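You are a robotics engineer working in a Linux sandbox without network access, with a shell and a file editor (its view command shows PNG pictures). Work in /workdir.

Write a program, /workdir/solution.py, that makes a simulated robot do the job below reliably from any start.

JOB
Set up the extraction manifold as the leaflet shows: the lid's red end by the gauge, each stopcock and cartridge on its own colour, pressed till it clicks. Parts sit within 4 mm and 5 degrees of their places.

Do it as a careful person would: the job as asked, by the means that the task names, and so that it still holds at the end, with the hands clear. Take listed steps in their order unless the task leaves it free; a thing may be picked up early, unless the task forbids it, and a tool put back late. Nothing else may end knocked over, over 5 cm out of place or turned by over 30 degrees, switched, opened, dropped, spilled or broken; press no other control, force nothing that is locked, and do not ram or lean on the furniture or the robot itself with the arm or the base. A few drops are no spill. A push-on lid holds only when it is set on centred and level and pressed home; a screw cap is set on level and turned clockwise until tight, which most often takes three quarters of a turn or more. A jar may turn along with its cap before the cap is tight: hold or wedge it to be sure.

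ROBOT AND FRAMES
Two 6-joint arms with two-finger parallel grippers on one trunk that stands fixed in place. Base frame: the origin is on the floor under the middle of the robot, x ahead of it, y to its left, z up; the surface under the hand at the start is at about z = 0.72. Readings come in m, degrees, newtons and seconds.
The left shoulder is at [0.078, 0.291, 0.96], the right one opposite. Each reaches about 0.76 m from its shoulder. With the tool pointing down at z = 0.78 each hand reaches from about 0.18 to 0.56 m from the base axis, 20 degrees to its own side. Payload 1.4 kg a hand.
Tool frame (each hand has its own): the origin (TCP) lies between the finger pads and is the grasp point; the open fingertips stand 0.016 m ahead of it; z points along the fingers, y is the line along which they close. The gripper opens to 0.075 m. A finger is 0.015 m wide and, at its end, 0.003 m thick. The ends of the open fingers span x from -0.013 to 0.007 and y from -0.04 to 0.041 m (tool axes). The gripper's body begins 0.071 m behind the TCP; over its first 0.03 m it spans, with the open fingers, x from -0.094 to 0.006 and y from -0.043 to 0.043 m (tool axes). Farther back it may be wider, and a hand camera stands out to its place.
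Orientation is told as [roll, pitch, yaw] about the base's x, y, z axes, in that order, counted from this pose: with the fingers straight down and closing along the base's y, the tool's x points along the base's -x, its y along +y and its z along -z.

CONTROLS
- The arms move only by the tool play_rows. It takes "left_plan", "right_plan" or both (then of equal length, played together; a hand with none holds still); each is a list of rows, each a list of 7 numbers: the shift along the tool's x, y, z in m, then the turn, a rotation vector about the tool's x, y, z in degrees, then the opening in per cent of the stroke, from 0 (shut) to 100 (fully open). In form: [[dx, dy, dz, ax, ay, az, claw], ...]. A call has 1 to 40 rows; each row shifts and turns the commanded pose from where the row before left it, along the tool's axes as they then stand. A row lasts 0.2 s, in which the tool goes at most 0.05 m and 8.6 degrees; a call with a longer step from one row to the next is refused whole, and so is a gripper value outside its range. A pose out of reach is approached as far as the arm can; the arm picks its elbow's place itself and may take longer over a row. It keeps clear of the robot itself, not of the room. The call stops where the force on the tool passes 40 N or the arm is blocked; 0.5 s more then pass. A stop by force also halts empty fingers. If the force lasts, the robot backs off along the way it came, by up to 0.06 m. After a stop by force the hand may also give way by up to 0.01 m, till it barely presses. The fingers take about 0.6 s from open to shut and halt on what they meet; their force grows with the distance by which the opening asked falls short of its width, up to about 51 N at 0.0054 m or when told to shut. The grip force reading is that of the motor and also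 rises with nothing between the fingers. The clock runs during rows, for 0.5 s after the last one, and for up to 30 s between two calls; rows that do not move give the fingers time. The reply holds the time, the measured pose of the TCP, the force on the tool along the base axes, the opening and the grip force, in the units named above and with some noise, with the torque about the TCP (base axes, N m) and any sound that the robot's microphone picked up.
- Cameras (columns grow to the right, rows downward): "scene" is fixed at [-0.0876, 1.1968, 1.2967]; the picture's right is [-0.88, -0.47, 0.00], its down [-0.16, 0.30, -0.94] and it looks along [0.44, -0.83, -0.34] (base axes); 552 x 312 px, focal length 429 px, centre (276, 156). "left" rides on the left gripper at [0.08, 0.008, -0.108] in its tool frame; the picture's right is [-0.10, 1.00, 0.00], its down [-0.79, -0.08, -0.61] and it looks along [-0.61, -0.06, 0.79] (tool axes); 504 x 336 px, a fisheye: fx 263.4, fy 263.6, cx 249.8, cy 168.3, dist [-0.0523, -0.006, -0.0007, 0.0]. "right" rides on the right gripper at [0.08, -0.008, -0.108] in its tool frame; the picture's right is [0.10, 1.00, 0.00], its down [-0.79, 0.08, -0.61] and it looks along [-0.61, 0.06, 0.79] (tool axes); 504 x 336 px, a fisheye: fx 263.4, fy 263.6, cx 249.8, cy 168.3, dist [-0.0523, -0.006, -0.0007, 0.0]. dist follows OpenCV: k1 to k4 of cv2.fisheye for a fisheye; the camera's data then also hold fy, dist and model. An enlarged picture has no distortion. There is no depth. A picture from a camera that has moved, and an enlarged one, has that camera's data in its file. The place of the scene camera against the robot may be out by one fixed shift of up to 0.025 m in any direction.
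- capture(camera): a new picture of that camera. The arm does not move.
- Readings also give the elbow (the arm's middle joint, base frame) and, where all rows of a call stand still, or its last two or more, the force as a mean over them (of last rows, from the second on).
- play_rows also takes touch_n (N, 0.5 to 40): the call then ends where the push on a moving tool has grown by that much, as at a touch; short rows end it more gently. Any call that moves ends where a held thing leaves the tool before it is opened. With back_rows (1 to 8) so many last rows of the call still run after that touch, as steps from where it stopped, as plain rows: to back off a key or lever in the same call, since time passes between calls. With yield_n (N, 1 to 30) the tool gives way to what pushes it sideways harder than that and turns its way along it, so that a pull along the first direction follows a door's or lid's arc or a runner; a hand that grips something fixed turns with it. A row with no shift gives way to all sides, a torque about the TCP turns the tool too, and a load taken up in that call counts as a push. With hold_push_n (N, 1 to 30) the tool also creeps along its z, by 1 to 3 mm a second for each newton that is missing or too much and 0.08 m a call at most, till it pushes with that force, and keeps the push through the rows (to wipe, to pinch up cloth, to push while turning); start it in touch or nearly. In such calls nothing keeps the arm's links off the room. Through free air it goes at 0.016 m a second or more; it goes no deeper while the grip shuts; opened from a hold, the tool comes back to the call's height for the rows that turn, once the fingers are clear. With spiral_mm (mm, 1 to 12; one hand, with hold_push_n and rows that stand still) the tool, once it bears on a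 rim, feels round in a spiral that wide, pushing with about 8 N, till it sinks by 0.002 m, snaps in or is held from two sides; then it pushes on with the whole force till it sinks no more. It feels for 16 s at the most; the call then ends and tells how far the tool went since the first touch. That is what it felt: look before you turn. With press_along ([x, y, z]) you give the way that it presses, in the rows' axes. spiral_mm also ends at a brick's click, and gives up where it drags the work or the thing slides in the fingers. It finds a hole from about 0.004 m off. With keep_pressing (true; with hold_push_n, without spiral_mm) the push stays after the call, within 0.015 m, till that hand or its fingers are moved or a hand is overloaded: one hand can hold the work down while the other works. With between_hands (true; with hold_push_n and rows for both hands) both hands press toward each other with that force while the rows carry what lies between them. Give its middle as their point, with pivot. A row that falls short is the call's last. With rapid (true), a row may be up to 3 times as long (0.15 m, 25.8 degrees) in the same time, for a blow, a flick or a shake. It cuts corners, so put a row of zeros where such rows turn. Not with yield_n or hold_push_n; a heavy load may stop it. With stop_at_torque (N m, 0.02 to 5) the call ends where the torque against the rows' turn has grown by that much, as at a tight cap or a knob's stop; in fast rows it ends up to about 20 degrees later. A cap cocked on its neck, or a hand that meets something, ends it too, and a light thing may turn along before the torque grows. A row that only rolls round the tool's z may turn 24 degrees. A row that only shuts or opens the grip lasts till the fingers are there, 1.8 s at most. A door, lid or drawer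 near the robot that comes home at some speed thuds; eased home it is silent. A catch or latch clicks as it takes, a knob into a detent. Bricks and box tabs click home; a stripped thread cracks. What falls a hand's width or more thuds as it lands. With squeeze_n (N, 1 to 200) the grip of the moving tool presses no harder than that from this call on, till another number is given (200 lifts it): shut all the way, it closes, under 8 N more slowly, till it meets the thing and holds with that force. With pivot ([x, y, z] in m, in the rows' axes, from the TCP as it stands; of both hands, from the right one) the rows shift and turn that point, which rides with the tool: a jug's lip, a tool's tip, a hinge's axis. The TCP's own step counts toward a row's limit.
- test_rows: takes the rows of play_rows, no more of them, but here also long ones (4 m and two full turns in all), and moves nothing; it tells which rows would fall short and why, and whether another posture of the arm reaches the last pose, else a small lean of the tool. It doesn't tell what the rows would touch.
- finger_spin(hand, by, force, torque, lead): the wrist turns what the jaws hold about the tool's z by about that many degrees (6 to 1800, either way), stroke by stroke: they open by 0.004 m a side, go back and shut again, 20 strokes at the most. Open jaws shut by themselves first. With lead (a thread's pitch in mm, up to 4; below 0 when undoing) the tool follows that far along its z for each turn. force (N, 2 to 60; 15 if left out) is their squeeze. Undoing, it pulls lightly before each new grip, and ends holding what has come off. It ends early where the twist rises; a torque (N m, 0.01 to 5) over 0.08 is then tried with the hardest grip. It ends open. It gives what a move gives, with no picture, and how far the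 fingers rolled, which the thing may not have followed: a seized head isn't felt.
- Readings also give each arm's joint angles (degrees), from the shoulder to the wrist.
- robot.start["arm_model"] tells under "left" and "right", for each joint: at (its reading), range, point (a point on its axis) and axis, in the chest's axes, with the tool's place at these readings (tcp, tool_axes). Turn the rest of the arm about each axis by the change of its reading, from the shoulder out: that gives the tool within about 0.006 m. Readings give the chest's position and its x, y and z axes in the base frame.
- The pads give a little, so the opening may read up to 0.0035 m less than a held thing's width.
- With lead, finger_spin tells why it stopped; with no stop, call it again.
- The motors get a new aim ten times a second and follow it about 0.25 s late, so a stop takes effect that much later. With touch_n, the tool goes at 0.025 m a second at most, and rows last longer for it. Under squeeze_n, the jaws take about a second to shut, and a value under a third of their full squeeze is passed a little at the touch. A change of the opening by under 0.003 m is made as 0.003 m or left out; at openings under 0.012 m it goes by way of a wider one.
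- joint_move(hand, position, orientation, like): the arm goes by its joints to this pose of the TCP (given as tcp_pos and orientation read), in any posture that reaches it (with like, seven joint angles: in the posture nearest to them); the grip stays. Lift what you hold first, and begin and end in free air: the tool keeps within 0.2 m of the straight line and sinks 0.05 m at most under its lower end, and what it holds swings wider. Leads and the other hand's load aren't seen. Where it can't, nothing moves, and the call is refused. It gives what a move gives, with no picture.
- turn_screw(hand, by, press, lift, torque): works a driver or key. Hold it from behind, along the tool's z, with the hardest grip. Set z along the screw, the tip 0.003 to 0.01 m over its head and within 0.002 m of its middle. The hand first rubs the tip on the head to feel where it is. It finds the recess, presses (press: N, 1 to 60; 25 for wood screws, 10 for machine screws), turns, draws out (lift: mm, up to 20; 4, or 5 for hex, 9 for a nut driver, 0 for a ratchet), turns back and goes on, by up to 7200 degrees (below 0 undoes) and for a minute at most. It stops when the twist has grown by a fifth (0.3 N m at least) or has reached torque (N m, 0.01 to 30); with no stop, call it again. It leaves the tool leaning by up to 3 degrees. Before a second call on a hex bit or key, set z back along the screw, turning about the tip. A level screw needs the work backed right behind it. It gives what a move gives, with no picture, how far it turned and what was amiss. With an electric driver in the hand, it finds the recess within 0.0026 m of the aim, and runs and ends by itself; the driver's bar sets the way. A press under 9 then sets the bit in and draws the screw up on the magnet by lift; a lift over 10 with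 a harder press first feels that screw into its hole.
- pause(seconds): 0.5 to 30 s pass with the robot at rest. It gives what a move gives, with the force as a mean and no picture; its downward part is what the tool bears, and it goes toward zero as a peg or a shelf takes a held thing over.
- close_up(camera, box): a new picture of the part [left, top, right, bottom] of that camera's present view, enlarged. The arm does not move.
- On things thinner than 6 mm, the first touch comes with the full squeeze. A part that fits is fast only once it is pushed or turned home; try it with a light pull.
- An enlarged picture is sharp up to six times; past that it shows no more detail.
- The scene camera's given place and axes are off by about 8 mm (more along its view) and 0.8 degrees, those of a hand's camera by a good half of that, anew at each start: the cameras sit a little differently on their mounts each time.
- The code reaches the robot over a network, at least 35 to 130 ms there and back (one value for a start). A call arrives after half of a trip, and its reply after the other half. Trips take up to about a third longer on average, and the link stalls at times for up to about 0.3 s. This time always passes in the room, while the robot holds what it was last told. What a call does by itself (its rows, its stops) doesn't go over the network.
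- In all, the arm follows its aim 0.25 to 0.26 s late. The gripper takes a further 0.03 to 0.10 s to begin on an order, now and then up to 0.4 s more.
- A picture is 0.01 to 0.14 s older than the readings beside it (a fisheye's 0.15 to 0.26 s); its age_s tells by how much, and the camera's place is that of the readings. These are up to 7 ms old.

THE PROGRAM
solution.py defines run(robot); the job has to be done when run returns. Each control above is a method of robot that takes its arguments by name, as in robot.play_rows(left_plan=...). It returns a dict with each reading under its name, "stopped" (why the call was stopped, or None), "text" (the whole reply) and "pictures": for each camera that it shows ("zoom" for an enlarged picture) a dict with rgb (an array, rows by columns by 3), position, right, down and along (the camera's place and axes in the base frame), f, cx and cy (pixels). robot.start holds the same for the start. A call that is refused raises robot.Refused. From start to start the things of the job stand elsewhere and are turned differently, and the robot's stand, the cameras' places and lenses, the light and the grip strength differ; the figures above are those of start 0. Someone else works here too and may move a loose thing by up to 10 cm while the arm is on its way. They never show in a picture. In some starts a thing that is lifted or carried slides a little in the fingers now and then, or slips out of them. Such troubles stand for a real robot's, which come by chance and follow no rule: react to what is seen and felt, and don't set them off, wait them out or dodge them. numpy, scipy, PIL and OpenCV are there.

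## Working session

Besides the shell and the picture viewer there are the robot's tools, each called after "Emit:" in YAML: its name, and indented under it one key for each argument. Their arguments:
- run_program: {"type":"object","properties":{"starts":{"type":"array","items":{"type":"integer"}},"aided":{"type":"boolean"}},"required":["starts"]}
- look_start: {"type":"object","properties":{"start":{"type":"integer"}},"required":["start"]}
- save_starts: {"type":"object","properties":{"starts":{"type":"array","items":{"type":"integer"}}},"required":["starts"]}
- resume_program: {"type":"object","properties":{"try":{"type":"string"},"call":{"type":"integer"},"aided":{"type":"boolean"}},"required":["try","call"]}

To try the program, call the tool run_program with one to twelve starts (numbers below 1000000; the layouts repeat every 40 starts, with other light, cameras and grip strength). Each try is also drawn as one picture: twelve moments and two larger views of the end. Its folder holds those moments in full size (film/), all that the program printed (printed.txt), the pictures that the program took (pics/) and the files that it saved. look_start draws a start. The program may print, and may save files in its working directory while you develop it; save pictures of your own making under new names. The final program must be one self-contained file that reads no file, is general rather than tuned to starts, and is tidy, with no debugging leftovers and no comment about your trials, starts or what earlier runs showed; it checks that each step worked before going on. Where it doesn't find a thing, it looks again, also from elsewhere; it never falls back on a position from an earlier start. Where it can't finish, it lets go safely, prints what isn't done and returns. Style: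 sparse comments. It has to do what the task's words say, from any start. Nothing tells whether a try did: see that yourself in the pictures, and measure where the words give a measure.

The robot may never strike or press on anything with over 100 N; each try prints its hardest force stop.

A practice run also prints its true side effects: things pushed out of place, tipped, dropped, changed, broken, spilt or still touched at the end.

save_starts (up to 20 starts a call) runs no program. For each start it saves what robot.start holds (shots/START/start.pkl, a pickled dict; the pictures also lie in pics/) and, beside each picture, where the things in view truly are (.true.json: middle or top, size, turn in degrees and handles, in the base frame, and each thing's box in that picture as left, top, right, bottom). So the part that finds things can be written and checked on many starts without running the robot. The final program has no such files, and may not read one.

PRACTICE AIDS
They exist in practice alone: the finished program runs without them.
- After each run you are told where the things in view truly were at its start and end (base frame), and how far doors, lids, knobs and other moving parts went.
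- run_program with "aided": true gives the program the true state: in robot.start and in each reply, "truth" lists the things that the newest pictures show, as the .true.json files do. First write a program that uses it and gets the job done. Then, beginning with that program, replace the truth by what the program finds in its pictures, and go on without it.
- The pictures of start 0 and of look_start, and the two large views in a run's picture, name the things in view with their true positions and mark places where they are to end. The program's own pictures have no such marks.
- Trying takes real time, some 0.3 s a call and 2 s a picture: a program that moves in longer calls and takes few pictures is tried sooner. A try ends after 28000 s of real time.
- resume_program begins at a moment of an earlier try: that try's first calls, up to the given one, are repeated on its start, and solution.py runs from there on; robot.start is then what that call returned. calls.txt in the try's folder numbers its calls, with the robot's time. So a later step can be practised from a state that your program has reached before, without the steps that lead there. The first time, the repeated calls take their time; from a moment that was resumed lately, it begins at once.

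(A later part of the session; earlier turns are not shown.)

```bash
cd /workdir; cat src/30_view.py src/35_shapes.py src/36_models.py
```

```text
# ---------------------------------------------------------------- the cameras

OFFSET_SPREAD = np.array([1.2, 0.5, 0.7, 1.8, 1.6, 2.2]) * DEG
MOUNT_SPREAD = np.array([0.003] * 3 + [0.45 * DEG] * 3)
WOBBLE = np.array([0.1, 0.06, 0.06, 0.08, 0.08, 0.12]) * DEG
OPEN_TIPS = np.array([[0.0028, -0.04, 0.015], [0.0038, 0.04, 0.015]])


def picture_pose(picture):
    u, _, vt = np.linalg.svd(np.array([picture["right"], picture["down"], picture["along"]]).T)
    return pose(u @ vt, picture["position"])


def sample(image, pixels, how=cv2.INTER_LINEAR):
    """The image at these pixels; zero outside."""
    shape = pixels.shape[:-1]
    count = math.prod(shape)
    grid = np.full((count // 1024 + 1, 1024, 2), -9, np.float32)
    grid.reshape(-1, 2)[:count] = np.clip(pixels.reshape(-1, 2), -9, 2000)
    return cv2.remap(image, grid, None, how).reshape((-1,) + image.shape[2:])[:count].reshape(shape + image.shape[2:])


class Lens:
    def __init__(self, picture):
        self.f = np.array([picture["f"], picture.get("fy", picture["f"])])
        self.centre = np.array([picture["cx"], picture["cy"]]) - 0.5
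        self.dist = picture["dist"] if picture.get("model") == "fisheye" else None
        self.size = np.array(picture["rgb"].shape[1::-1])

    def _stretch(self, angle):
        a = angle * angle
        return 1 + a * (self.dist[0] + a * (self.dist[1] + a * (self.dist[2] + a * self.dist[3])))

    def project(self, X):
        if self.dist is None:
            return self.centre + self.f * X[..., :2] / np.maximum(X[..., 2:], 1e-6)
        r = np.hypot(X[..., 0], X[..., 1]) + 1e-12
        angle = np.minimum(np.arctan2(r, X[..., 2]), 1.6)
        return self.centre + self.f * X[..., :2] * (angle * self._stretch(angle) / r)[..., None]

    def rays(self, pixels):
        xy = (np.asarray(pixels) - self.centre) / self.f
        if self.dist is None:
            return unit(np.concatenate([xy, np.ones_like(xy[..., :1])], -1))
        angle = r = np.minimum(norm(xy)[..., None], 1.3) + 1e-12
        for _ in range(8):
            angle = r / self._stretch(angle)
        return unit(np.concatenate([xy * np.sin(angle) / r, np.cos(angle)], -1))

    def slope(self, X):
        """How the pixels move with the points."""
        here = self.project(X)
        return np.stack([(self.project(X + 1e-6 * axis) - here) / 1e-6 for axis in np.eye(3)], -1)


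def hand_mask(lens, mount, gap):
    """Where a hand's camera sees past its gripper."""
    mask = np.ones(lens.size[::-1], np.uint8)
    if lens.dist is not None:
        mask[:] = 0
        cv2.circle(mask, lens.centre.round().astype(int), int(0.94 * lens.f[0]), 1, -1)
    blocks = [[(x, s * (gap / 2 + y), z) for x, z, thick in FINGER for y in (-0.0004, thick + 0.0015)] for s in (1, -1)]
    blocks.append([(x, y, z) for x in (-0.094, 0.008) for y in (-0.066, 0.066) for z in (-0.052, -0.08)])
    for corners in map(np.array, blocks):
        t = np.linspace(0, 0.5, 4)[:, None, None, None]
        points = (corners * t + corners[:, None] * (1 - t)).reshape(-1, 3)
        pixels = np.clip(lens.project(apply(inv(mount), points)), -5000, 5000)
        cv2.fillConvexPoly(mask, cv2.convexHull(pixels.round().astype(np.int32)), 0)
    return cv2.erode(mask, np.ones((5, 5)), borderValue=0)


class View:
    """A hand camera's picture with the place it was taken from."""

    def __init__(self, picture, arm, other_arm=(np.zeros((0, 3)), np.zeros(0))):
        self.rgb, self.lens, self.arm, self.other_arm = picture["rgb"], Lens(picture), arm, other_arm
        self.motor, self.way, self.gap = arm.motor, arm.way, arm.gap
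        self.place()

    def place(self, nudge=0.0):
        self.q = self.motor + self.arm.wind(self.motor, self.way) + nudge
        self.pose = self.arm.fk(self.q) @ self.arm.mount

    @property
    def eye(self):
        return self.pose[:3, 3]

    def moved(self, change):
        view = copy(self)
        view.pose, view.mask, view.balanced = change @ self.pose, self.mask, self.balanced
        return view

    @cached_property
    def mask(self):
        return hand_mask(self.lens, self.arm.mount, self.gap)

    @cached_property
    def balanced(self):
        """The picture with the bench at about 1 in each channel."""
        rgb = self.rgb.astype(np.float32) / self.arm.cast
        thin = rgb[::4, ::4][self.mask[::4, ::4] > 0]
        plain = thin[np.ptp(thin, axis=1) < 0.12 * thin.max(1)].mean(1)
        return rgb / np.float32(np.clip(np.median(np.r_[plain, 160]), 120, 200))

    def local(self, points):
        return (np.asarray(points) - self.eye) @ self.pose[:3, :3]

    def project(self, points):
        return self.lens.project(self.local(points))

    def rays(self, pixels):
        return self.lens.rays(pixels) @ self.pose[:3, :3].T

    def sees(self, pixels):
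        return sample(self.mask, pixels, cv2.INTER_NEAREST) > 0


def fingertips(views):
    """The pixels of the open fingertips, which stay dark whatever passes behind them."""
    bright = np.sort([v.rgb.max(2) for v in views], 0)[-3].astype(np.float32)
    tips = []
    for u, v in views[0].lens.project(apply(inv(views[0].arm.mount), OPEN_TIPS)).round().astype(int):
        patch = cv2.resize(bright[v - 30:v + 30, u - 30:u + 30], None, fx=4, fy=4, interpolation=cv2.INTER_CUBIC)
        dark = patch < np.percentile(patch, [3, 60]).mean()
        _, labels, stats, _ = cv2.connectedComponentsWithStats(dark.astype(np.uint8))
        top = np.argwhere(labels == 1 + stats[1:, 4].argmax())[:480, ::-1]
        tips.append((top.mean(0) + 0.5) / 4 - 30.5 + (u, v))
    return np.array(tips)


def features(view):
    mask = cv2.erode(hand_mask(view.lens, view.arm.mount, view.gap), np.ones((9, 9)))
    sift = cv2.SIFT_create(900, 3, 0.02, 10, 1.3, cv2.CV_32F, True)
    keys, marks = sift.detectAndCompute(cv2.cvtColor(view.rgb, cv2.COLOR_RGB2GRAY), mask)
    if marks is None:
        return np.zeros((0, 3)), np.zeros((0, 128), np.float32)
    return view.lens.rays([k.pt for k in keys]), np.sqrt(marks / (marks.sum(1, keepdims=True) + 1e-6))


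def match_features(views):
    """Likely matches: two views, the rays in their cameras, and the features' numbers in the first."""
    found, pairs = [features(v) for v in views], []
    for i, j in combinations(range(len(views)), 2):
        (rays_i, marks_i), (rays_j, marks_j) = found[i], found[j]
        base = views[j].eye - views[i].eye
        if min(len(rays_i), len(rays_j)) < 10 or norm(base) < 0.02:
            continue
        alike = marks_i @ marks_j.T
        a, b = np.arange(len(alike)), alike.argmax(1)
        top, mutual = alike[a, b], alike.argmax(0)[b] == a
        alike[a, b] = 0
        distinct = 1 - top < 0.68 * (1 - alike.max(1))
        U, V = rays_i @ views[i].pose[:3, :3].T, rays_j[b] @ views[j].pose[:3, :3].T
        meet = (abs(cross(U, V) @ unit(base)) < 0.2) & ((U - V) @ unit(base) > -0.05)
        a = a[mutual & distinct & meet]
        if len(a) >= 8:
            pairs.append((i, j, rays_i[a], rays_j[b[a]], a))
    return pairs


def calibrate(arms, views):
    """Fits joint offsets and camera mounts so that the rays of matched features meet."""
    pairs = match_features(views)
    mounts = [arm.mount for arm in arms]
    tips = [fingertips([v for v in views if v.arm is arm]) for arm in arms]
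    spread = np.concatenate([OFFSET_SPREAD, MOUNT_SPREAD] * 2 + [WOBBLE] * len(views))
    x = np.zeros(len(spread))
    for scale in np.r_[np.geomspace(0.06, 0.0015, 14), [0.0015] * 5]:
        H, g = np.diag(spread ** -2.0), x / spread ** 2
        for k, arm in enumerate(arms):
            own = slice(12 * k + 6, 12 * k + 12)
            arm.offset = x[12 * k:12 * k + 6].copy()
            arm.mount = mounts[k] @ pose(rot(x[own][3:]), x[own][:3])
            X = apply(inv(arm.mount), OPEN_TIPS)
            slope = arm.lens.slope(X)
            J = np.concatenate([-slope, slope @ skew(X)], -1).reshape(4, 6) / 0.4
            H[own, own] += J.T @ J
            g[own] += J.T @ (arm.lens.project(X) - tips[k]).ravel() / 0.4
        moves = np.zeros((len(views), 6, len(x)))
        for i, v in enumerate(views):
            own, k = slice(24 + 6 * i, 30 + 6 * i), 12 * arms.index(v.arm)
            v.place(x[own])
            moves[i, :, own] = moves[i, :, k:k + 6] = v.arm.jacobian(v.q, v.arm.mount[:3, 3])
            moves[i, :3, k + 6:k + 9] = moves[i, 3:, k + 9:k + 12] = v.pose[:3, :3]
        for i, j, U, V, _ in pairs:
            U, V = U @ views[i].pose[:3, :3].T, V @ views[j].pose[:3, :3].T
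            t, n = views[j].eye - views[i].eye, cross(U, V)
            across = 2 * t - U * (U @ t)[:, None] - V * (V @ t)[:, None]
            size = np.sqrt(across @ t + 1e-6)[:, None]
            miss = (n @ t)[:, None] / size
            by_t = n - miss * across / size
            J = np.hstack([-by_t, cross(U, cross(V, t)), by_t, cross(V, cross(t, U))]) / size
            weight = (scale ** 2 / (scale ** 2 + miss ** 2)) ** 2 / (4 * scale * 0.0015)
            M = np.vstack([moves[i], moves[j]])
            H += M.T @ (J.T @ (J * weight)) @ M
            g += M.T @ (J.T @ (miss * weight))[:, 0]
        x -= np.linalg.solve(H, g)
    return landmarks(views, pairs)


def landmarks(views, pairs):
    """The points on which at least three views agree."""
    guesses = {}
    for i, j, U, V, numbers in pairs:
        U, V = U @ views[i].pose[:3, :3].T, V @ views[j].pose[:3, :3].T
        t, c = views[j].eye - views[i].eye, np.minimum((U * V).sum(1), 0.9999)
        along_u, along_v = (U @ t - c * (V @ t)) / (1 - c * c), (c * (U @ t) - V @ t) / (1 - c * c)
        P = U * along_u[:, None]
        good = (c < 0.985) & (along_u > 0.1) & (along_v > 0.1) & (norm(P - t - V * along_v[:, None]) < 0.002)
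        for number, point in zip(numbers[good], P[good] + views[i].eye):
            guesses.setdefault((i, number), []).append(point)
    points = [np.median(g, 0) for g in guesses.values() if len(g) > 1 and np.ptp(g, axis=0).max() < 0.008]
    return np.array(points).reshape(-1, 3)


def bench_cast(views):
    """The camera's colour cast, from the grey bench."""
    bench = np.stack(np.meshgrid(np.arange(0.3, 0.7, 0.01), np.arange(-0.4, 0.5, 0.01), TABLE), -1).reshape(-1, 3)
    seen = np.concatenate([sample(v.rgb, pixels[v.sees(pixels)]) for v in views for pixels in [v.project(bench)]]) + 1.0
    return np.median(seen / seen.mean(1, keepdims=True), 0).astype(np.float32)
# ------------------------------------------------------------------- shapes

COLOURS = ["red", "orange", "yellow", "green", "blue", "purple"]
WHITE, GREY, DARK, AMBER, GLASS, BRASS, GLOSS, OWN = range(6, 14)
UNKNOWN = -1

# Each paint's hue and its width, least and most saturation, least and most brightness.
PAINTS = np.array([
    (1.5, 9, 0.3, 9, 0.3, 9), (21.5, 9, 0.33, 9, 0.45, 9), (47, 11, 0.3, 9, 0.4, 9),
    (135, 18, 0.29, 9, 0.2, 9), (224, 18, 0.25, 9, 0.2, 9), (270.5, 18, 0.2, 9, 0.2, 9),
    (0, 999, -9, 0.2, 0.55, 9), (0, 999, -9, 0.16, 0.25, 1.3), (0, 999, -9, 9, -9, 0.8),
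    (0, 999, -9, 9, -9, 0.8), (145, 45, 0.06, 0.32, 0.3, 1.5), (55, 25, 0.25, 9, 0.3, 9),
    (0, 999, -9, 9, -9, 9), (0, 999, -9, 9, -9, 9)], np.float32)


def hsv_of(rgb):
    return cv2.cvtColor(np.asarray(rgb, np.float32).reshape(-1, 1, 3), cv2.COLOR_RGB2HSV).reshape(rgb.shape)


def likeness(paint, hsv, grace=0.0):
    """From 0 to 1: how well these colours suit the paint."""
    hue, width, least, most, dimmest, brightest = np.moveaxis(PAINTS[paint], -1, 0)
    h, s, v = np.moveaxis(hsv, -1, 0)
    margin = np.minimum((width - abs((h - hue + 180) % 360 - 180)) / (0.6 * width), (most - s) / 0.08)
    margin = np.minimum(margin, (s - least) / (0.4 * abs(least)))
    return np.clip(0.5 + grace + np.minimum(margin, np.minimum(v - dimmest, brightest - v) / 0.16), 0, 1)


@dataclass
class Solids:
    """Boxes (size: half lengths) and round solids (size: lower radius, upper radius, half height)."""
    pose: np.ndarray
    size: np.ndarray
    round: np.ndarray
    paint: np.ndarray
    mark: np.ndarray

    @staticmethod
    def join(groups):
        return Solids(*(np.concatenate(column) for column in zip(*(astuple(g) for g in groups))))

    def __getitem__(self, which):
        return Solids(*(column[which] for column in astuple(self)))

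    def __len__(self):
        return len(self.size)

    def bounds(self):
        wide = np.where(self.round, self.size[:, :2].max(1), norm(self.size[:, :2]))
        return self.pose[:, :3, 3], np.hypot(wide, self.size[:, 2])

    def points(self, k, U):
        """Points on solids k, from coordinates that run from -1 to 1."""
        size = self.size[k]
        radius = (size[:, 0] + size[:, 1] + (size[:, 1] - size[:, 0]) * U[:, 2]) / 2
        size[:, :2] = np.where(self.round[k, None], radius[:, None], size[:, :2])
        return np.einsum("nij,nj->ni", self.pose[k, :3, :3], U * size) + self.pose[k, :3, 3]

    def cast(self, eye, rays):
        """For each ray the depth of its first hit, the solid (-1 for none) and the face."""
        centres, radii = self.bounds()
        near = norm(centres - eye) ** 2 - np.maximum(rays @ (centres - eye).T, 0) ** 2 < radii ** 2
        n, k = np.nonzero(near)
        o = np.einsum("kij,ki->kj", self.pose[:, :3, :3], eye - centres)[k]
        d = np.einsum("nij,ni->nj", self.pose[k, :3, :3], rays[n]) + 1e-12
        size, rounded = self.size[k], self.round[k]
        half = np.where(rounded[:, None], size + (1, 1, 0), size)
        enter, leave = (-np.sign(d) * half - o) / d, ((np.sign(d) * half - o) / d).min(1)
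        face, t = enter.argmax(1), enter.max(1)
        taper = (size[:, 1] - size[:, 0]) / (2 * size[:, 2])
        r, dr = size[:, :2].mean(1) + taper * o[:, 2], taper * d[:, 2]
        a = (d[:, :2] ** 2).sum(1) - dr * dr
        b, c = (o[:, :2] * d[:, :2]).sum(1) - r * dr, (o[:, :2] ** 2).sum(1) - r * r
        side = rounded & ((a * t + 2 * b) * t + c > 0)
        wall = (-b - np.sqrt(np.maximum(b * b - a * c, 0))) / (a + 1e-15)
        hit = ~side | ((b * b > a * c) & (wall >= t))
        t, face = np.where(side, wall, t), np.where(side, 0, face)
        order = np.flatnonzero(hit & (t < leave) & (t > 0))
        order = order[np.argsort(-t[order])]
        depth, solid, faces = np.full(len(rays), np.inf), np.full(len(rays), -1), np.zeros(len(rays), int)
        depth[n[order]], solid[n[order]], faces[n[order]] = t[order], k[order], face[order]
        return depth, solid, faces


def astuple(solids):
    return solids.pose, solids.size, solids.round, solids.paint, solids.mark


def solid(paint, place, size, rounded, mark=False):
    return Solids(place[None], np.array([size]) / 1000, np.array([rounded]), np.array([paint]), np.array([mark]))


def box(paint, length, width, low, high, x=0, y=0):
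    """Like all the solids' measures, these are in millimetres."""
    return solid(paint, pose(None, np.array([x, y, (low + high) / 2]) / 1000), (length / 2, width / 2, (high - low) / 2), False)


def tube(paint, radius, low, high, top_radius=None, x=0, y=0, mark=False):
    place = pose(None, np.array([x, y, (low + high) / 2]) / 1000)
    return solid(paint, place, (radius, top_radius or radius, (high - low) / 2), True, mark)


def disc(paint, radius, height, x=0, layer=1):
    """A hole or a printed spot."""
    return tube(paint, radius, height - 0.02, height + 0.02 * layer, x=x, mark=True)


def stub(paint, radius, length, axis, centre):
    """A round solid that lies along x (0) or y (1)."""
    return solid(paint, pose(turn(1 - axis, math.pi / 2), np.array(centre) / 1000), (radius, radius, length / 2), True)


class Shape:
    """Solids, with points along their edges half a millimetre apart."""

    def __init__(self, *groups):
        self.solids = solids = Solids.join(groups)
        curves = []
        for k, size in enumerate(solids.size):
            if not solids.round[k]:
                for axis, a, b in product(range(3), (-1, 1), (-1, 1)):
                    curves.append((k, 2 * size[axis], lambda t, n=axis, a=a, b=b: np.roll([1.9 * t - 0.95, a + 0 * t, b + 0 * t], n, 0)))
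                continue
            for end in (1,) if solids.mark[k] else (-1, 1):
                ring = 2 * math.pi * size[(end + 1) // 2]
                curves.append((k, ring, lambda t, z=end: [np.cos(2 * math.pi * t), np.sin(2 * math.pi * t), z + 0 * t]))
            for side in () if solids.mark[k] else (-1, 1):
                curves.append((k, 2 * size[2], lambda t, s=side: [0 * t, 2 * s + 0 * t, 1.8 * t - 0.9]))
        parts = []
        for k, length, curve in curves:
            count = int(length / 0.0005) + 1
            t = (np.arange(count) + 0.5) / count
            parts.append((np.full(count, k), np.transpose(curve(t)), np.transpose(curve(t + 1 / count))))
        self.k, self.here, self.next = (np.concatenate(column) for column in zip(*parts))
        self.lot = (np.arange(len(self.k)) * 0.618034) % 1

    def edges(self, eye):
        """Edge points and their successors, with the flanks of round solids as seen from the eye."""
        solids = self.solids
        e = np.einsum("kij,ki->kj", solids.pose[:, :3, :3], eye - solids.pose[:, :3, 3])
        taper = (solids.size[:, 1] - solids.size[:, 0]) / (2 * solids.size[:, 2])
        spread = np.arccos(np.clip((solids.size[:, :2].mean(1) + taper * e[:, 2]) / (norm(e[:, :2]) + 1e-9), -1, 1))
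        flank = abs(self.here[:, 1]) > 1.5
        angle = np.arctan2(e[:, 1], e[:, 0])[self.k[flank]] + self.here[flank, 1] / 2 * spread[self.k[flank]]
        here, onward = self.here.copy(), self.next.copy()
        here[flank, :2] = onward[flank, :2] = np.stack([np.cos(angle), np.sin(angle)], 1)
        return here, onward
def row(pitch):
    return (np.arange(6) - 2.5) * pitch


def rack(height, hole):
    return Shape(box(GREY, 236, 44, 0, height), *(disc(DARK, hole, height, x) for x in row(40)))


def luer(paint):
    return tube(paint, 1.3, 0, 1.9, 2.35), tube(paint, 2.35, 1.9, 9)


# A part's z runs up from its tip. The gauge is at the tank's -x end, and so is the lid's red spot.
GAUGE = np.array([-97, -65, 39.5])
FITTINGS = stub(DARK, 18.8, 14, 1, GAUGE), stub(BRASS, 4.5, 20, 0, (-132, 0, 49))
SHAPES = {
    "tank": Shape(box(GLASS, 242.5, 99.5, 3, 115.5), *FITTINGS, stub(WHITE, 17.4, 0.4, 1, GAUGE - 7.2 * EY),
                  *(tube(DARK, 7.8, 0, 3, x=x, y=y) for x in (-104.5, 104.5) for y in (-35, 35))),
    "carrier": Shape(box(WHITE, 228, 84, 0, 4), box(WHITE, 220, 32, 4, 12.5), box(WHITE, 220, 32, 55, 67),
                     *(box(WHITE, 7, 32, 12.5, 55, x) for x in (-106.5, 106.5)),
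                     *(disc(UNKNOWN, 8.45, z, x) for x in row(35) for z in (12.5, 67))),
    "lid": Shape(box(WHITE, 232, 88, 0, 8.8), box(WHITE, 243.5, 99.6, 8.8, 15), box(WHITE, 216, 28, 15, 32),
                 *(disc(paint, radius, 32, x, layer) for colour, x in enumerate(row(35))
                   for paint, radius, layer in ((colour, 11, 1), (WHITE, 3.9, 2), (DARK, 2.3, 3)))),
    "vial rack": rack(32, 8.8), "stopcock rack": rack(18, 2.7), "cartridge rack": rack(32, 7.7),
    "vial": Shape(tube(GLOSS, 7.8, 0, 74), tube(WHITE, 7.8, 74, 82), tube(AMBER, 7.8, 82, 92),
                  disc(UNKNOWN, 7.82, 92), disc(DARK, 6.7, 92, layer=2)),
    "stopcock": Shape(*luer(OWN), tube(OWN, 6.47, 9, 41), disc(OWN, 3.7, 41),
                      stub(WHITE, 4, 5.5, 1, (0, -6.75, 20)), box(WHITE, 3.3, 2.4, 13.2, 26.7, y=-10.7)),
    "cartridge": Shape(*luer(WHITE), tube(WHITE, 4, 9, 12, 7.5), tube(WHITE, 7.5, 12, 35), tube(OWN, 7.5, 35, 63),
                       tube(WHITE, 7.5, 63, 71), tube(WHITE, 10.5, 71, 73), disc(UNKNOWN, 5.9, 73)),
}
HULLS = {kind: shape.solids[~shape.solids.mark] for kind, shape in SHAPES.items()} | {
    "tank": Solids.join([*FITTINGS, *(box(GLASS, 244, 5, 0, 118, y=y) for y in (-47.5, 47.5)),
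                         *(box(GLASS, 5, 100, 0, 118, x) for x in (-119.5, 119.5))]),
    "vial": tube(AMBER, 8, 0, 92),
    "stopcock": Solids.join([tube(OWN, 2.4, 0, 9), tube(OWN, 6.5, 9, 41), box(WHITE, 4, 6, 13, 27, y=-9)]),
    "cartridge": Solids.join([tube(WHITE, 2.4, 0, 9), tube(WHITE, 7.5, 10, 71), tube(WHITE, 10.5, 71, 73)]),
}
EXTENT = {kind: np.array(size) / 1000 for kind, size in {
    "tank": (244, 100, 118), "carrier": (228, 84, 67), "lid": (244, 100, 32),
    "vial rack": (236, 44, 32), "stopcock rack": (236, 44, 18), "cartridge rack": (236, 44, 32),
    "vial": (16, 16, 92), "stopcock": (13, 13, 41), "cartridge": (15, 15, 73)}.items()}
# The height of a part's tip in its rack.
SEAT = {"vial": 0.007, "stopcock": 0.009, "cartridge": 0.007}
SUNK = {kind: EXTENT[kind + " rack"][2] - seat for kind, seat in SEAT.items()}
# Of a part on its side: the middle of its colour, that point's height, and the slope of its axis.
LYING = {"vial": (0.04, 0.008, 0), "stopcock": (0.025, 0.0065, 0), "cartridge": (0.049, 0.0094, 2.9 * DEG)}
```

```bash
cd /workdir; cat src/40_fit.py src/50_find.py
```

```text
# ------------------------------------------------------- fitting shapes to pictures

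DRAWS = np.random.default_rng(0).normal(size=(600, 6)) * (np.arange(600) > 5)[:, None]


@dataclass(eq=False)
class Thing:
    kind: str
    pose: np.ndarray
    colour: int = UNKNOWN
    host: "Thing" = None
    depth: float = 0.0
    lost: bool = False
    fast: bool = False

    def __str__(self):
        return self.kind if self.colour == UNKNOWN else f"{COLOURS[self.colour]} {self.kind}"

    @property
    def shape(self):
        return SHAPES[self.kind]

    @property
    def solids(self):
        own = self.shape.solids
        return replace(own, pose=self.pose @ own.pose, paint=np.where(own.paint == OWN, self.colour, own.paint))

    @property
    def hull(self):
        return replace(HULLS[self.kind], pose=self.pose @ HULLS[self.kind].pose)

    @property
    def axis(self):
        return self.pose[:3, 2]

    @property
    def upright(self):
        return self.pose[2, 2] > 0.7

    @property
    def root(self):
        return self.host.root if self.host else self

    def at(self, z=0.0, x=0.0, y=0.0):
        return apply(self.pose, [x, y, z])

    @property
    def centre(self):
        return self.at(EXTENT[self.kind][2] / 2)

    @property
    def corners(self):
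        return apply(self.pose, np.array(list(product((-0.5, 0.5), (-0.5, 0.5), (0, 1)))) * EXTENT[self.kind])

    def moved(self, change):
        return replace(self, pose=change @ self.pose)


def edge_strength(inner, outer, inside, outside, step):
    """From 0 to 1: how much two colours (hsv) and the step between them look like an edge between these paints."""
    coloured = (inner >= 0) & (inner < WHITE)
    suits = likeness(np.where(inner == GLASS, UNKNOWN, inner), inside, 0.7 * coloured) * likeness(outer, outside)
    suits *= 1 - 0.9 * ((coloured | (inner == GLASS) | (inner == BRASS)) & (inner != outer)) * likeness(inner, outside)
    suits *= (inside[..., 2] < outside[..., 2]) | ~np.isin(inner, (DARK, AMBER, GLASS)) | np.isin(outer, (DARK, AMBER))
    return (0.03 + suits) * step ** 2 / (step ** 2 + 0.1 ** 2)


class Outline:
    """The edges of a thing that a view should show, and the steps in colour found across them."""

    def __init__(self, thing, view, others, reach=0.0):
        shape, own = thing.shape, thing.solids
        here, onward = shape.edges(apply(inv(thing.pose), view.eye))
        P = own.points(shape.k, here)
        pixels = view.project(P)
        along = view.project(own.points(shape.k, onward)) - pixels
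        keep = np.flatnonzero((shape.lot < norm(along) / 5) & view.sees(pixels))
        keep = keep[in_sight(P[keep], view.eye, *view.other_arm)]
        P, pixels, k = P[keep], pixels[keep], shape.k[keep]
        normal = unit(along[keep] @ [[0, 1], [-1, 0]])

        scene = Solids.join([own] + [t.hull if t.kind == "tank" else t.solids for t in others])
        depth, hit, face = (a.reshape(2, -1) for a in scene.cast(view.eye, view.rays(np.r_[pixels - normal, pixels + normal])))
        flip = (hit[1] == k) & (hit[0] != k)
        normal[flip] *= -1
        depth, hit, face = (np.where(flip, a[::-1], a) for a in (depth, hit, face))
        distance = norm(P - view.eye)
        shown = (hit[0] == k) & ((hit[1] != k) | (face[0] != face[1])) & (depth[1] > distance - 0.003 - 3 * distance / view.lens.f[0])
        paint = np.where((hit < 0) | (hit >= len(own)) & (scene.paint[hit] == GLASS), UNKNOWN, scene.paint[hit])
        alike = paint[0] == paint[1]
        shown &= ~alike | (((face[0] != face[1]) | own.mark[k] | (depth[1] > distance + 0.004)) & (paint[0] != GLASS))

        self.view, self.k, self.points = view, k[shown], P[shown]
        self.pixels, self.normal, self.paint = pixels[shown], normal[shown], paint[:, shown]
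        self.scale = view.lens.f[0] / norm(thing.centre - view.eye)
        if reach and len(self):
            self._find_steps(int(np.clip(reach * self.scale, 3, 45)) + 3)

    def __len__(self):
        return len(self.k)

    def _find_steps(self, span):
        ticks = np.arange(-span, span + 1.0)
        line = self.pixels[:, None] + ticks[:, None] * self.normal[:, None]
        aside = self.normal[:, None] @ [[0, 1], [-1, 0]]
        rgb = sum(sample(self.view.balanced, line + s * aside) for s in (-1, 0, 1)) / 3
        slope = norm(rgb[:, 2:] - rgb[:, :-2])
        before, peak, after = slope[:, :-2], slope[:, 1:-1], slope[:, 2:]
        hsv, seen = hsv_of(rgb), self.view.sees(line)
        tops = (peak > before) & (peak >= after) & seen[:, :-4] & seen[:, 4:]
        self.strength = tops * edge_strength(*self.paint[:, :, None], hsv[:, :-4], hsv[:, 4:], peak)
        self.places = ticks[2:-2] + np.clip((after - before) / (4 * peak - 2 * (after + before) + 1e-9), -0.5, 0.5)

    def misses(self, pixels, blur):
        """For the edge points at these pixels: how far off the likeliest step is, and its weight."""
        miss = self.places - ((pixels - self.pixels) * self.normal).sum(1)[:, None]
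        score = self.strength / (1 + (miss / blur) ** 2) ** 2
        chosen = np.arange(len(self)), score.argmax(1)
        return miss[chosen], score[chosen]

    def scores(self, pixels=None):
        return self.misses(self.pixels if pixels is None else pixels, 2 + 0.00015 * self.scale)[1]

    def agreement(self, changes, blur):
        """For each rigid change of the thing, the summed strength of the blurred picture's steps under its edges."""
        few, width = slice(None, None, len(self) // 70 + 1), max(blur * self.scale, 1.2)
        image = cv2.blur(self.view.balanced, (int(0.75 * width) * 2 + 1,) * 2)
        pixels = self.view.project(self.points[few] @ changes[:, :3, :3].transpose(0, 2, 1) + changes[:, None, :3, 3])
        inside, outside = (sample(image, pixels + side * width * self.normal[few]) for side in (-1, 1))
        strength = edge_strength(*self.paint[:, few], hsv_of(inside), hsv_of(outside), norm(outside - inside) * 0.7)
        return len(self) * (strength * self.view.sees(pixels)).mean(1)


def spread_matrix(shift, spin, frame=np.eye(3)):
    """The information in a guess of a pose that is good to these shifts and turns along the frame's axes."""
    B = np.kron(np.eye(2), frame)
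    return B @ np.diag(np.r_[np.ones(3) * shift, np.ones(3) * spin] ** -2.0) @ B.T


def outlines_of(group, view, others, reach=0.0):
    outlines = [Outline(t, view, others + [u for u in group if u is not t], reach) for t in group]
    return [o for o in outlines if len(o)]


def likeliest(group, prior, views, others):
    """The rigid change of these things, among many drawn from the prior, that best lays their edges on those seen."""
    outlines = [o for view in views for o in outlines_of(group, view, others)]
    spread, leaders = np.linalg.cholesky(inv(prior)), np.zeros((6, 6))
    for count, shrink, blur in (600, 1.2, 0.002), (240, 0.35, 0.0012), (120, 0.12, 0.0007):
        trials = np.tile(leaders, (count // 6, 1)) + shrink * DRAWS[:count]
        changes = motion(trials @ spread.T, group[0].centre)
        score = sum(o.agreement(changes, blur) for o in outlines) / (sum(map(len, outlines)) + 30) - 0.004 * norm(trials) ** 2
        leaders = trials[np.argsort(-score)[:6]]
    return changes[score.argmax()]


@dataclass
class Fit:
    thing: Thing
    change: np.ndarray
    scores: list
    views: list

    @property
    def quality(self):
        return sum(s.sum() for s in self.scores) / (sum(map(len, self.scores)) + 5)


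STEADY, FIXED, LOOSE = (spread_matrix(*spread) for spread in ((0.0003, 0.001), (1e-6, 1e-6), (0.003, 0.012)))


def fit_all(groups, priors, views, others, reach, changes=None):
    """Moves rigid groups of things, and the cameras, till the things' edges lie on those in the views.

    The priors, and the changes to begin from, are those of the groups and then those of the views."""
    n, centres = len(groups), [group[0].centre for group in groups] + [view.eye for view in views]
    changes = np.array(changes or [np.eye(4)] * len(centres))
    for near in reach, reach / 2.5, reach / 6:
        placed, begun, outlines = [[t.moved(c) for t in group] for group, c in zip(groups, changes)], inv(changes), []
        for k, i in product(range(n), range(n, len(centres))):
            rest = others + [t for group in placed if group is not placed[k] for t in group]
            outlines += [(k, i, o) for o in outlines_of(placed[k], views[i - n].moved(changes[i]), rest, 1.5 * near)]
        for blur in near * np.array([1, 0.8, 0.6, 0.45]):
            H, scores = np.zeros((6 * len(centres),) * 2), [[np.zeros(0) for _ in views] for _ in groups]
            g = -np.concatenate([prior @ twist_of(*at) for prior, *at in zip(priors, changes, centres)])
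            pivots, now = [apply(*at) for at in zip(changes, centres)], [v.moved(c) for v, c in zip(views, changes[n:])]
            for k, prior in enumerate(priors):
                H[6 * k:6 * k + 6, 6 * k:6 * k + 6] = prior
            for k, i, o in outlines:
                view, P = now[i - n], apply(changes[k] @ begun[k], o.points)
                pixels = view.project(P)
                miss, score = o.misses(pixels, max(blur * o.scale, 1.2 + 0.0001 * o.scale))
                scores[k][i - n] = np.r_[scores[k][i - n], o.scores(pixels)]
                move = np.einsum("ni,nij->nj", o.normal, view.lens.slope(view.local(P))) @ view.pose[:3, :3].T
                J = np.hstack([move, cross(P - pivots[k], move), -move, cross(pivots[i] - P, move)])
                weight = score / (0.6 + 0.0001 * o.scale) ** 2 / (1 + len(P) / 60)
                both = np.r_[6 * k:6 * k + 6, 6 * i:6 * i + 6]
                H[np.ix_(both, both)] += J.T @ (J * weight[:, None])
                g[both] += J.T @ (miss * weight)
            changes = np.array([motion(*step) for step in zip(np.linalg.solve(H, g).reshape(-1, 6), pivots)]) @ changes
    return [Fit(group[0].moved(change), change, s, now) for group, change, s in zip(groups, changes, scores)]


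def fit(group, prior, views, others, reach, start=np.eye(4)):
    """The last view is taken to be right, unless there are many."""
    plays = [STEADY] * (len(views) - 1) + [STEADY if len(views) > 3 else FIXED]
    return fit_all([group], [prior] + plays, views, others, reach, [start] + [np.eye(4)] * len(views))[0]


def best(fits):
    return max(fits, key=lambda found: found.quality, default=None)


def locate(group, prior, views, others):
    """The better of two fits: from where the things are thought to be, and from the likeliest place round there."""
    found = fit(group, prior, views, others, 0.003)
    if found.quality < 0.75:
        found = best([found, fit(group, prior, views, others, 0.002, likeliest(group, prior, views, others))])
    return found


def best_roll(stopcock, views, others):
    """The stopcock turned about its axis to where its handle shows, or at least isn't missed."""
    def worth(place):
        outlines = [o for v in views for o in outlines_of([replace(stopcock, pose=place)], v, others, 0.001)]
        shown = sum((o.misses(o.pixels, 2 + 0.0005 * o.scale)[1] - 0.35)[(o.paint == WHITE).any(0)].sum() for o in outlines)
        return shown - abs(spin_between(stopcock.pose, place))

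    places = stopcock.pose @ pose(turn(2, np.arange(-180, 180, 15) * DEG))
    return replace(stopcock, pose=max(places[places[:, 2, 1] < 0.3], key=worth))


def pinpoint(group, prior, views, others):
    """Like locate, with any turn of a stopcock about its axis."""
    found = locate(group, prior, views, others)
    if group[0].kind == "stopcock":
        found = fit([best_roll(found.thing, views, others)], prior, views, others, 0.002)
    return found
# ---------------------------------------------------------------- finding things

BENCH = ((0.2, -0.66), (0.82, 0.76))
CELL = 0.003
LIGHT, SHADE, PIT, HULL, BRIGHT = range(20, 25)


def spots(cue, z, size, xs, ys=(0,), weight=1.0):
    return [((cue, z, size), x, y, weight / len(xs) / len(ys)) for x in xs for y in ys]


# What gives each big thing away from above: its body (cue, height, weight), and its spots.
SIGNS = {
    "lid": (LIGHT, 15, 1, [s for colour, x in enumerate(row(35)) for s in spots(colour, 32, 15, [x], weight=0.3)]),
    "carrier": (LIGHT, 4, 1, spots(PIT, 67, 14, row(35), weight=2)),
    "vial rack": (SHADE, 30, 1, spots(PIT, 92, 14, row(40), weight=2)),
    "tank": (HULL, 0, 1, spots(PIT, 4, 13, (-104, 104), (-35, 35), 2)),
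    "stopcock rack": (SHADE, 18, 1.5, spots(PIT, 18, 7, row(40), weight=4)),
    "cartridge rack": (SHADE, 25, 1, spots(PIT, 30, 13, row(40), weight=2) + spots(BRIGHT, 56, 8, row(40), weight=0.8)),
}


def slid(image, x, y):
    """The map as it is that far off, in millimetres."""
    move = np.array([[1, 0, -x / CELL / 1000], [0, 1, -y / CELL / 1000]])
    return cv2.warpAffine(image, move, image.shape[::-1], flags=cv2.INTER_NEAREST, borderMode=cv2.BORDER_REPLICATE)


class Overhead:
    """Maps of level planes, as the views show them on average."""

    def __init__(self, views, region, floor=TABLE):
        self.views, self.floor, self.planes, self.maps = views, floor, {}, {}
        self.xy = np.stack(np.meshgrid(*(a + CELL * np.arange((b - a) // (4 * CELL) * 4) for a, b in zip(*region))), -1)

    def plane(self, height):
        if height not in self.planes:
            coarse = cv2.resize(self.xy, None, fx=0.25, fy=0.25)
            P = np.dstack([coarse, np.full(coarse.shape[:2], self.floor + height / 1000)])
            self.planes = dict([*self.planes.items()][-2:] + [(height, [])])
            for v in self.views:
                away = norm(P - v.eye)
                weight = np.clip(1.3 - away / 0.6, 0, 1) ** 2 * (v.eye[2] - P[..., 2] > 0.35 * away)
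                fine = cv2.resize(np.dstack([v.project(P), weight]).astype(np.float32), None, fx=4, fy=4)
                where = v.sees(fine[..., :2]) & (fine[..., 2] > 0)
                if where.any():
                    self.planes[height].append((where, fine[where, 2], hsv_of(sample(v.balanced, fine[where, :2]))))
        return self.planes[height]

    def map(self, cue, height, size=3):
        key = cue, height, size
        if key not in self.maps:
            self.maps[key] = self._map(*key)
        return self.maps[key]

    def _map(self, cue, height, size):
        if cue == PIT:
            light = self.map(LIGHT, height)
            rim = np.min([slid(light, *size * heading(a)[:2]) for a in np.arange(0, 360, 30) * DEG], 0)
            return cv2.dilate(np.clip(rim - self.map(LIGHT, height, size // 2), 0, 0.4), np.ones((2 + size // 10,) * 2))
        if size > 3:
            return cv2.GaussianBlur(self.map(cue, height), (0, 0), size / 3000 / CELL)
        if cue == HULL:
            return self.map(GLASS, 4) * self.map(GLASS, 110)
        if cue == BRIGHT:
            return np.max([self.map(colour, height) for colour in range(6)], 0)
        if cue == SHADE:
            return np.clip(-self.map(LIGHT, height), 0, 0.4)
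        total, weights = np.zeros((2,) + self.xy.shape[:2], np.float32)
        for where, weight, hsv in self.plane(height):
            total[where] += weight * (np.minimum(hsv[:, 2] * (1 - hsv[:, 1] / 2), 1.5) - 1 if cue == LIGHT else likeness(cue, hsv))
            weights[where] += weight
        return total / (weights + 0.03)

    def peaks(self, score, least):
        tops = (score == cv2.dilate(score, np.ones((7, 7)))) & (score > least)
        return [(s, *xy) for s, xy in zip(score[tops], self.xy[tops])]

    def search(self, kind, count, others):
        """The likeliest places and turns of a big thing, clear of the others."""
        free, found = (self.xy[..., 0] > 0.255).astype(np.float32), []
        cue, height, weight, marks = SIGNS[kind]
        length, width = 1000 * EXTENT[kind][:2]
        body, along = self.map(cue, height, 10), row(length / 6)
        for other in others:
            local = abs((self.xy - other.pose[:2, 3]) @ other.pose[:2, :2])
            free[(local < np.array(EXTENT[other.kind][:2]) / 2 + 0.008).all(-1)] = 0
        for yaw in np.arange(0, 360 if kind == "lid" else 180, 2) * DEG:
            R = turn(2, yaw)[:2, :2]

            def mean(image, xs, ys):
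                return sum(slid(image, *R @ (x, y)) for x in xs for y in ys) / len(xs) / len(ys)

            sides = np.maximum(*(mean(body, along, [s * (width / 2 + 12)]) for s in (1, -1)))
            ends = mean(body, (-length / 2 - 12, length / 2 + 12), [0])
            score = weight * (mean(body, along, (12 - width / 2, width / 2 - 12)) - 0.7 * sides - 0.3 * ends)
            score += sum(share * mean(self.map(*key), [x], [y]) for key, x, y, share in marks)
            score *= mean(free, (-80, 0, 80), [0]) > 0.99
            found += [(*peak, yaw) for peak in self.peaks(score, max(0.6 * score.max(), 0.05))]
        kept = []
        for _, x, y, yaw in sorted(found, reverse=True):
            if len(kept) < count and all(math.hypot(x - a, y - b) > 0.02 or abs(wrap(2 * (yaw - c))) > 0.5 for a, b, c in kept):
                kept.append((x, y, yaw))
        return [flat(x, y, self.floor, yaw) for x, y, yaw in kept]


def best_views(thing, views, count):
    """The views that show the thing largest and from above."""
    def worth(v):
        points = apply(thing.pose, np.array(list(product((-0.5, 0, 0.5), [0], (0, 1)))) * EXTENT[thing.kind])
        away = v.eye - thing.centre
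        return v.sees(v.project(points)).mean() ** 2 * min(v.lens.f[0], 600) / norm(away) * max(unit(away)[2], 0) ** 0.5
    return [v for w, v in sorted(((worth(v), v) for v in views), key=lambda pair: pair[0])[-count:] if w > 50]


def best_fit(guesses, views, others, prior, reach, count=4):
    return best([fit([g], prior(g), best_views(g, views, count), others, reach) for g in guesses])


def on_bench(thing):
    return spread_matrix((0.02, 0.02, 0.003), (0.002, 0.002, 0.2))


def upright(thing):
    return spread_matrix((0.003, 0.003, 0.001), (0.03, 0.03, 1))


def lying(thing):
    return spread_matrix((0.001, 0.01, 0.01), (0.3, 0.01, 0.6), frame_along(thing.axis, EZ))


def find_big(kind, overhead, others):
    guesses = [Thing(kind, place) for place in overhead.search(kind, 5 if "rack" in kind else 2, others)]
    found = best_fit(guesses, overhead.views, others, on_bench, 0.008, 6)
    if found and kind == "tank":
        def gauge_light(tank):
            gauge = apply(tank.pose, GAUGE / 1000)
            return np.mean([sample(v.balanced, v.project(gauge)).mean() for v in overhead.views if v.sees(v.project(gauge))] + [1])
        tank = min(found.thing, replace(found.thing, pose=found.thing.pose @ flat(0, 0, 0, math.pi)), key=gauge_light)
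        found = best_fit([tank], overhead.views, others, on_bench, 0.004, 8)
    return found


def laid(kind, colour, x, y, yaw, roll, floor):
    """A part on its side, with the middle of its colour at x and y."""
    middle, height, slope = LYING[kind]
    R = turn(2, yaw) @ turn(1, math.pi / 2 - slope) @ turn(2, roll + math.pi)
    return Thing(kind, pose(R, (x, y, floor + height) - R[:, 2] * middle), colour)


def find_lying(kinds, colour, overhead, others):
    """Fits of parts to the patches of this colour that no known thing accounts for."""
    patches = overhead.map(AMBER if colour == UNKNOWN else colour, 9)
    found = []
    for _, x, y in sorted(overhead.peaks(cv2.GaussianBlur(patches, (0, 0), 2), 0.3), reverse=True)[:4]:
        near = (norm(overhead.xy - (x, y)) < 0.024) * np.maximum(patches - 0.25, 0)
        points, weights = overhead.xy[near > 0], near[near > 0]
        x, y = np.average(points, 0, weights)
        long = np.linalg.eigh(np.cov(points.T, aweights=weights, ddof=0))[1][:, 1]
        guesses = [laid(kind, colour, x, y, math.atan2(long[1], long[0]) + flip, roll, overhead.floor) for kind in kinds
                   for flip in (0, math.pi) for roll in ((0.5, 2.6) if kind == "stopcock" else (0,))]
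        found.append(best_fit(guesses, overhead.views, others, lying, 0.005, 3))
    return found


def find_standing(kind, colour, overhead, rack, others):
    patches = overhead.map(colour, round(1000 * (SEAT[kind] + LYING[kind][0])) + 4, 6)
    shown = {x: patches.flat[norm(overhead.xy - rack.at(x=x)[:2]).argmin()] for x in row(0.04)}
    guesses = [Thing(kind, rack.pose @ flat(x, 0, SEAT[kind], yaw), colour, rack, SUNK[kind]) for x in shown if shown[x] > 0.25
               for yaw in ((0, math.pi) if kind == "stopcock" else (0,))]
    return [best_fit(guesses, overhead.views, others, upright, 0.003)] if guesses else []
```

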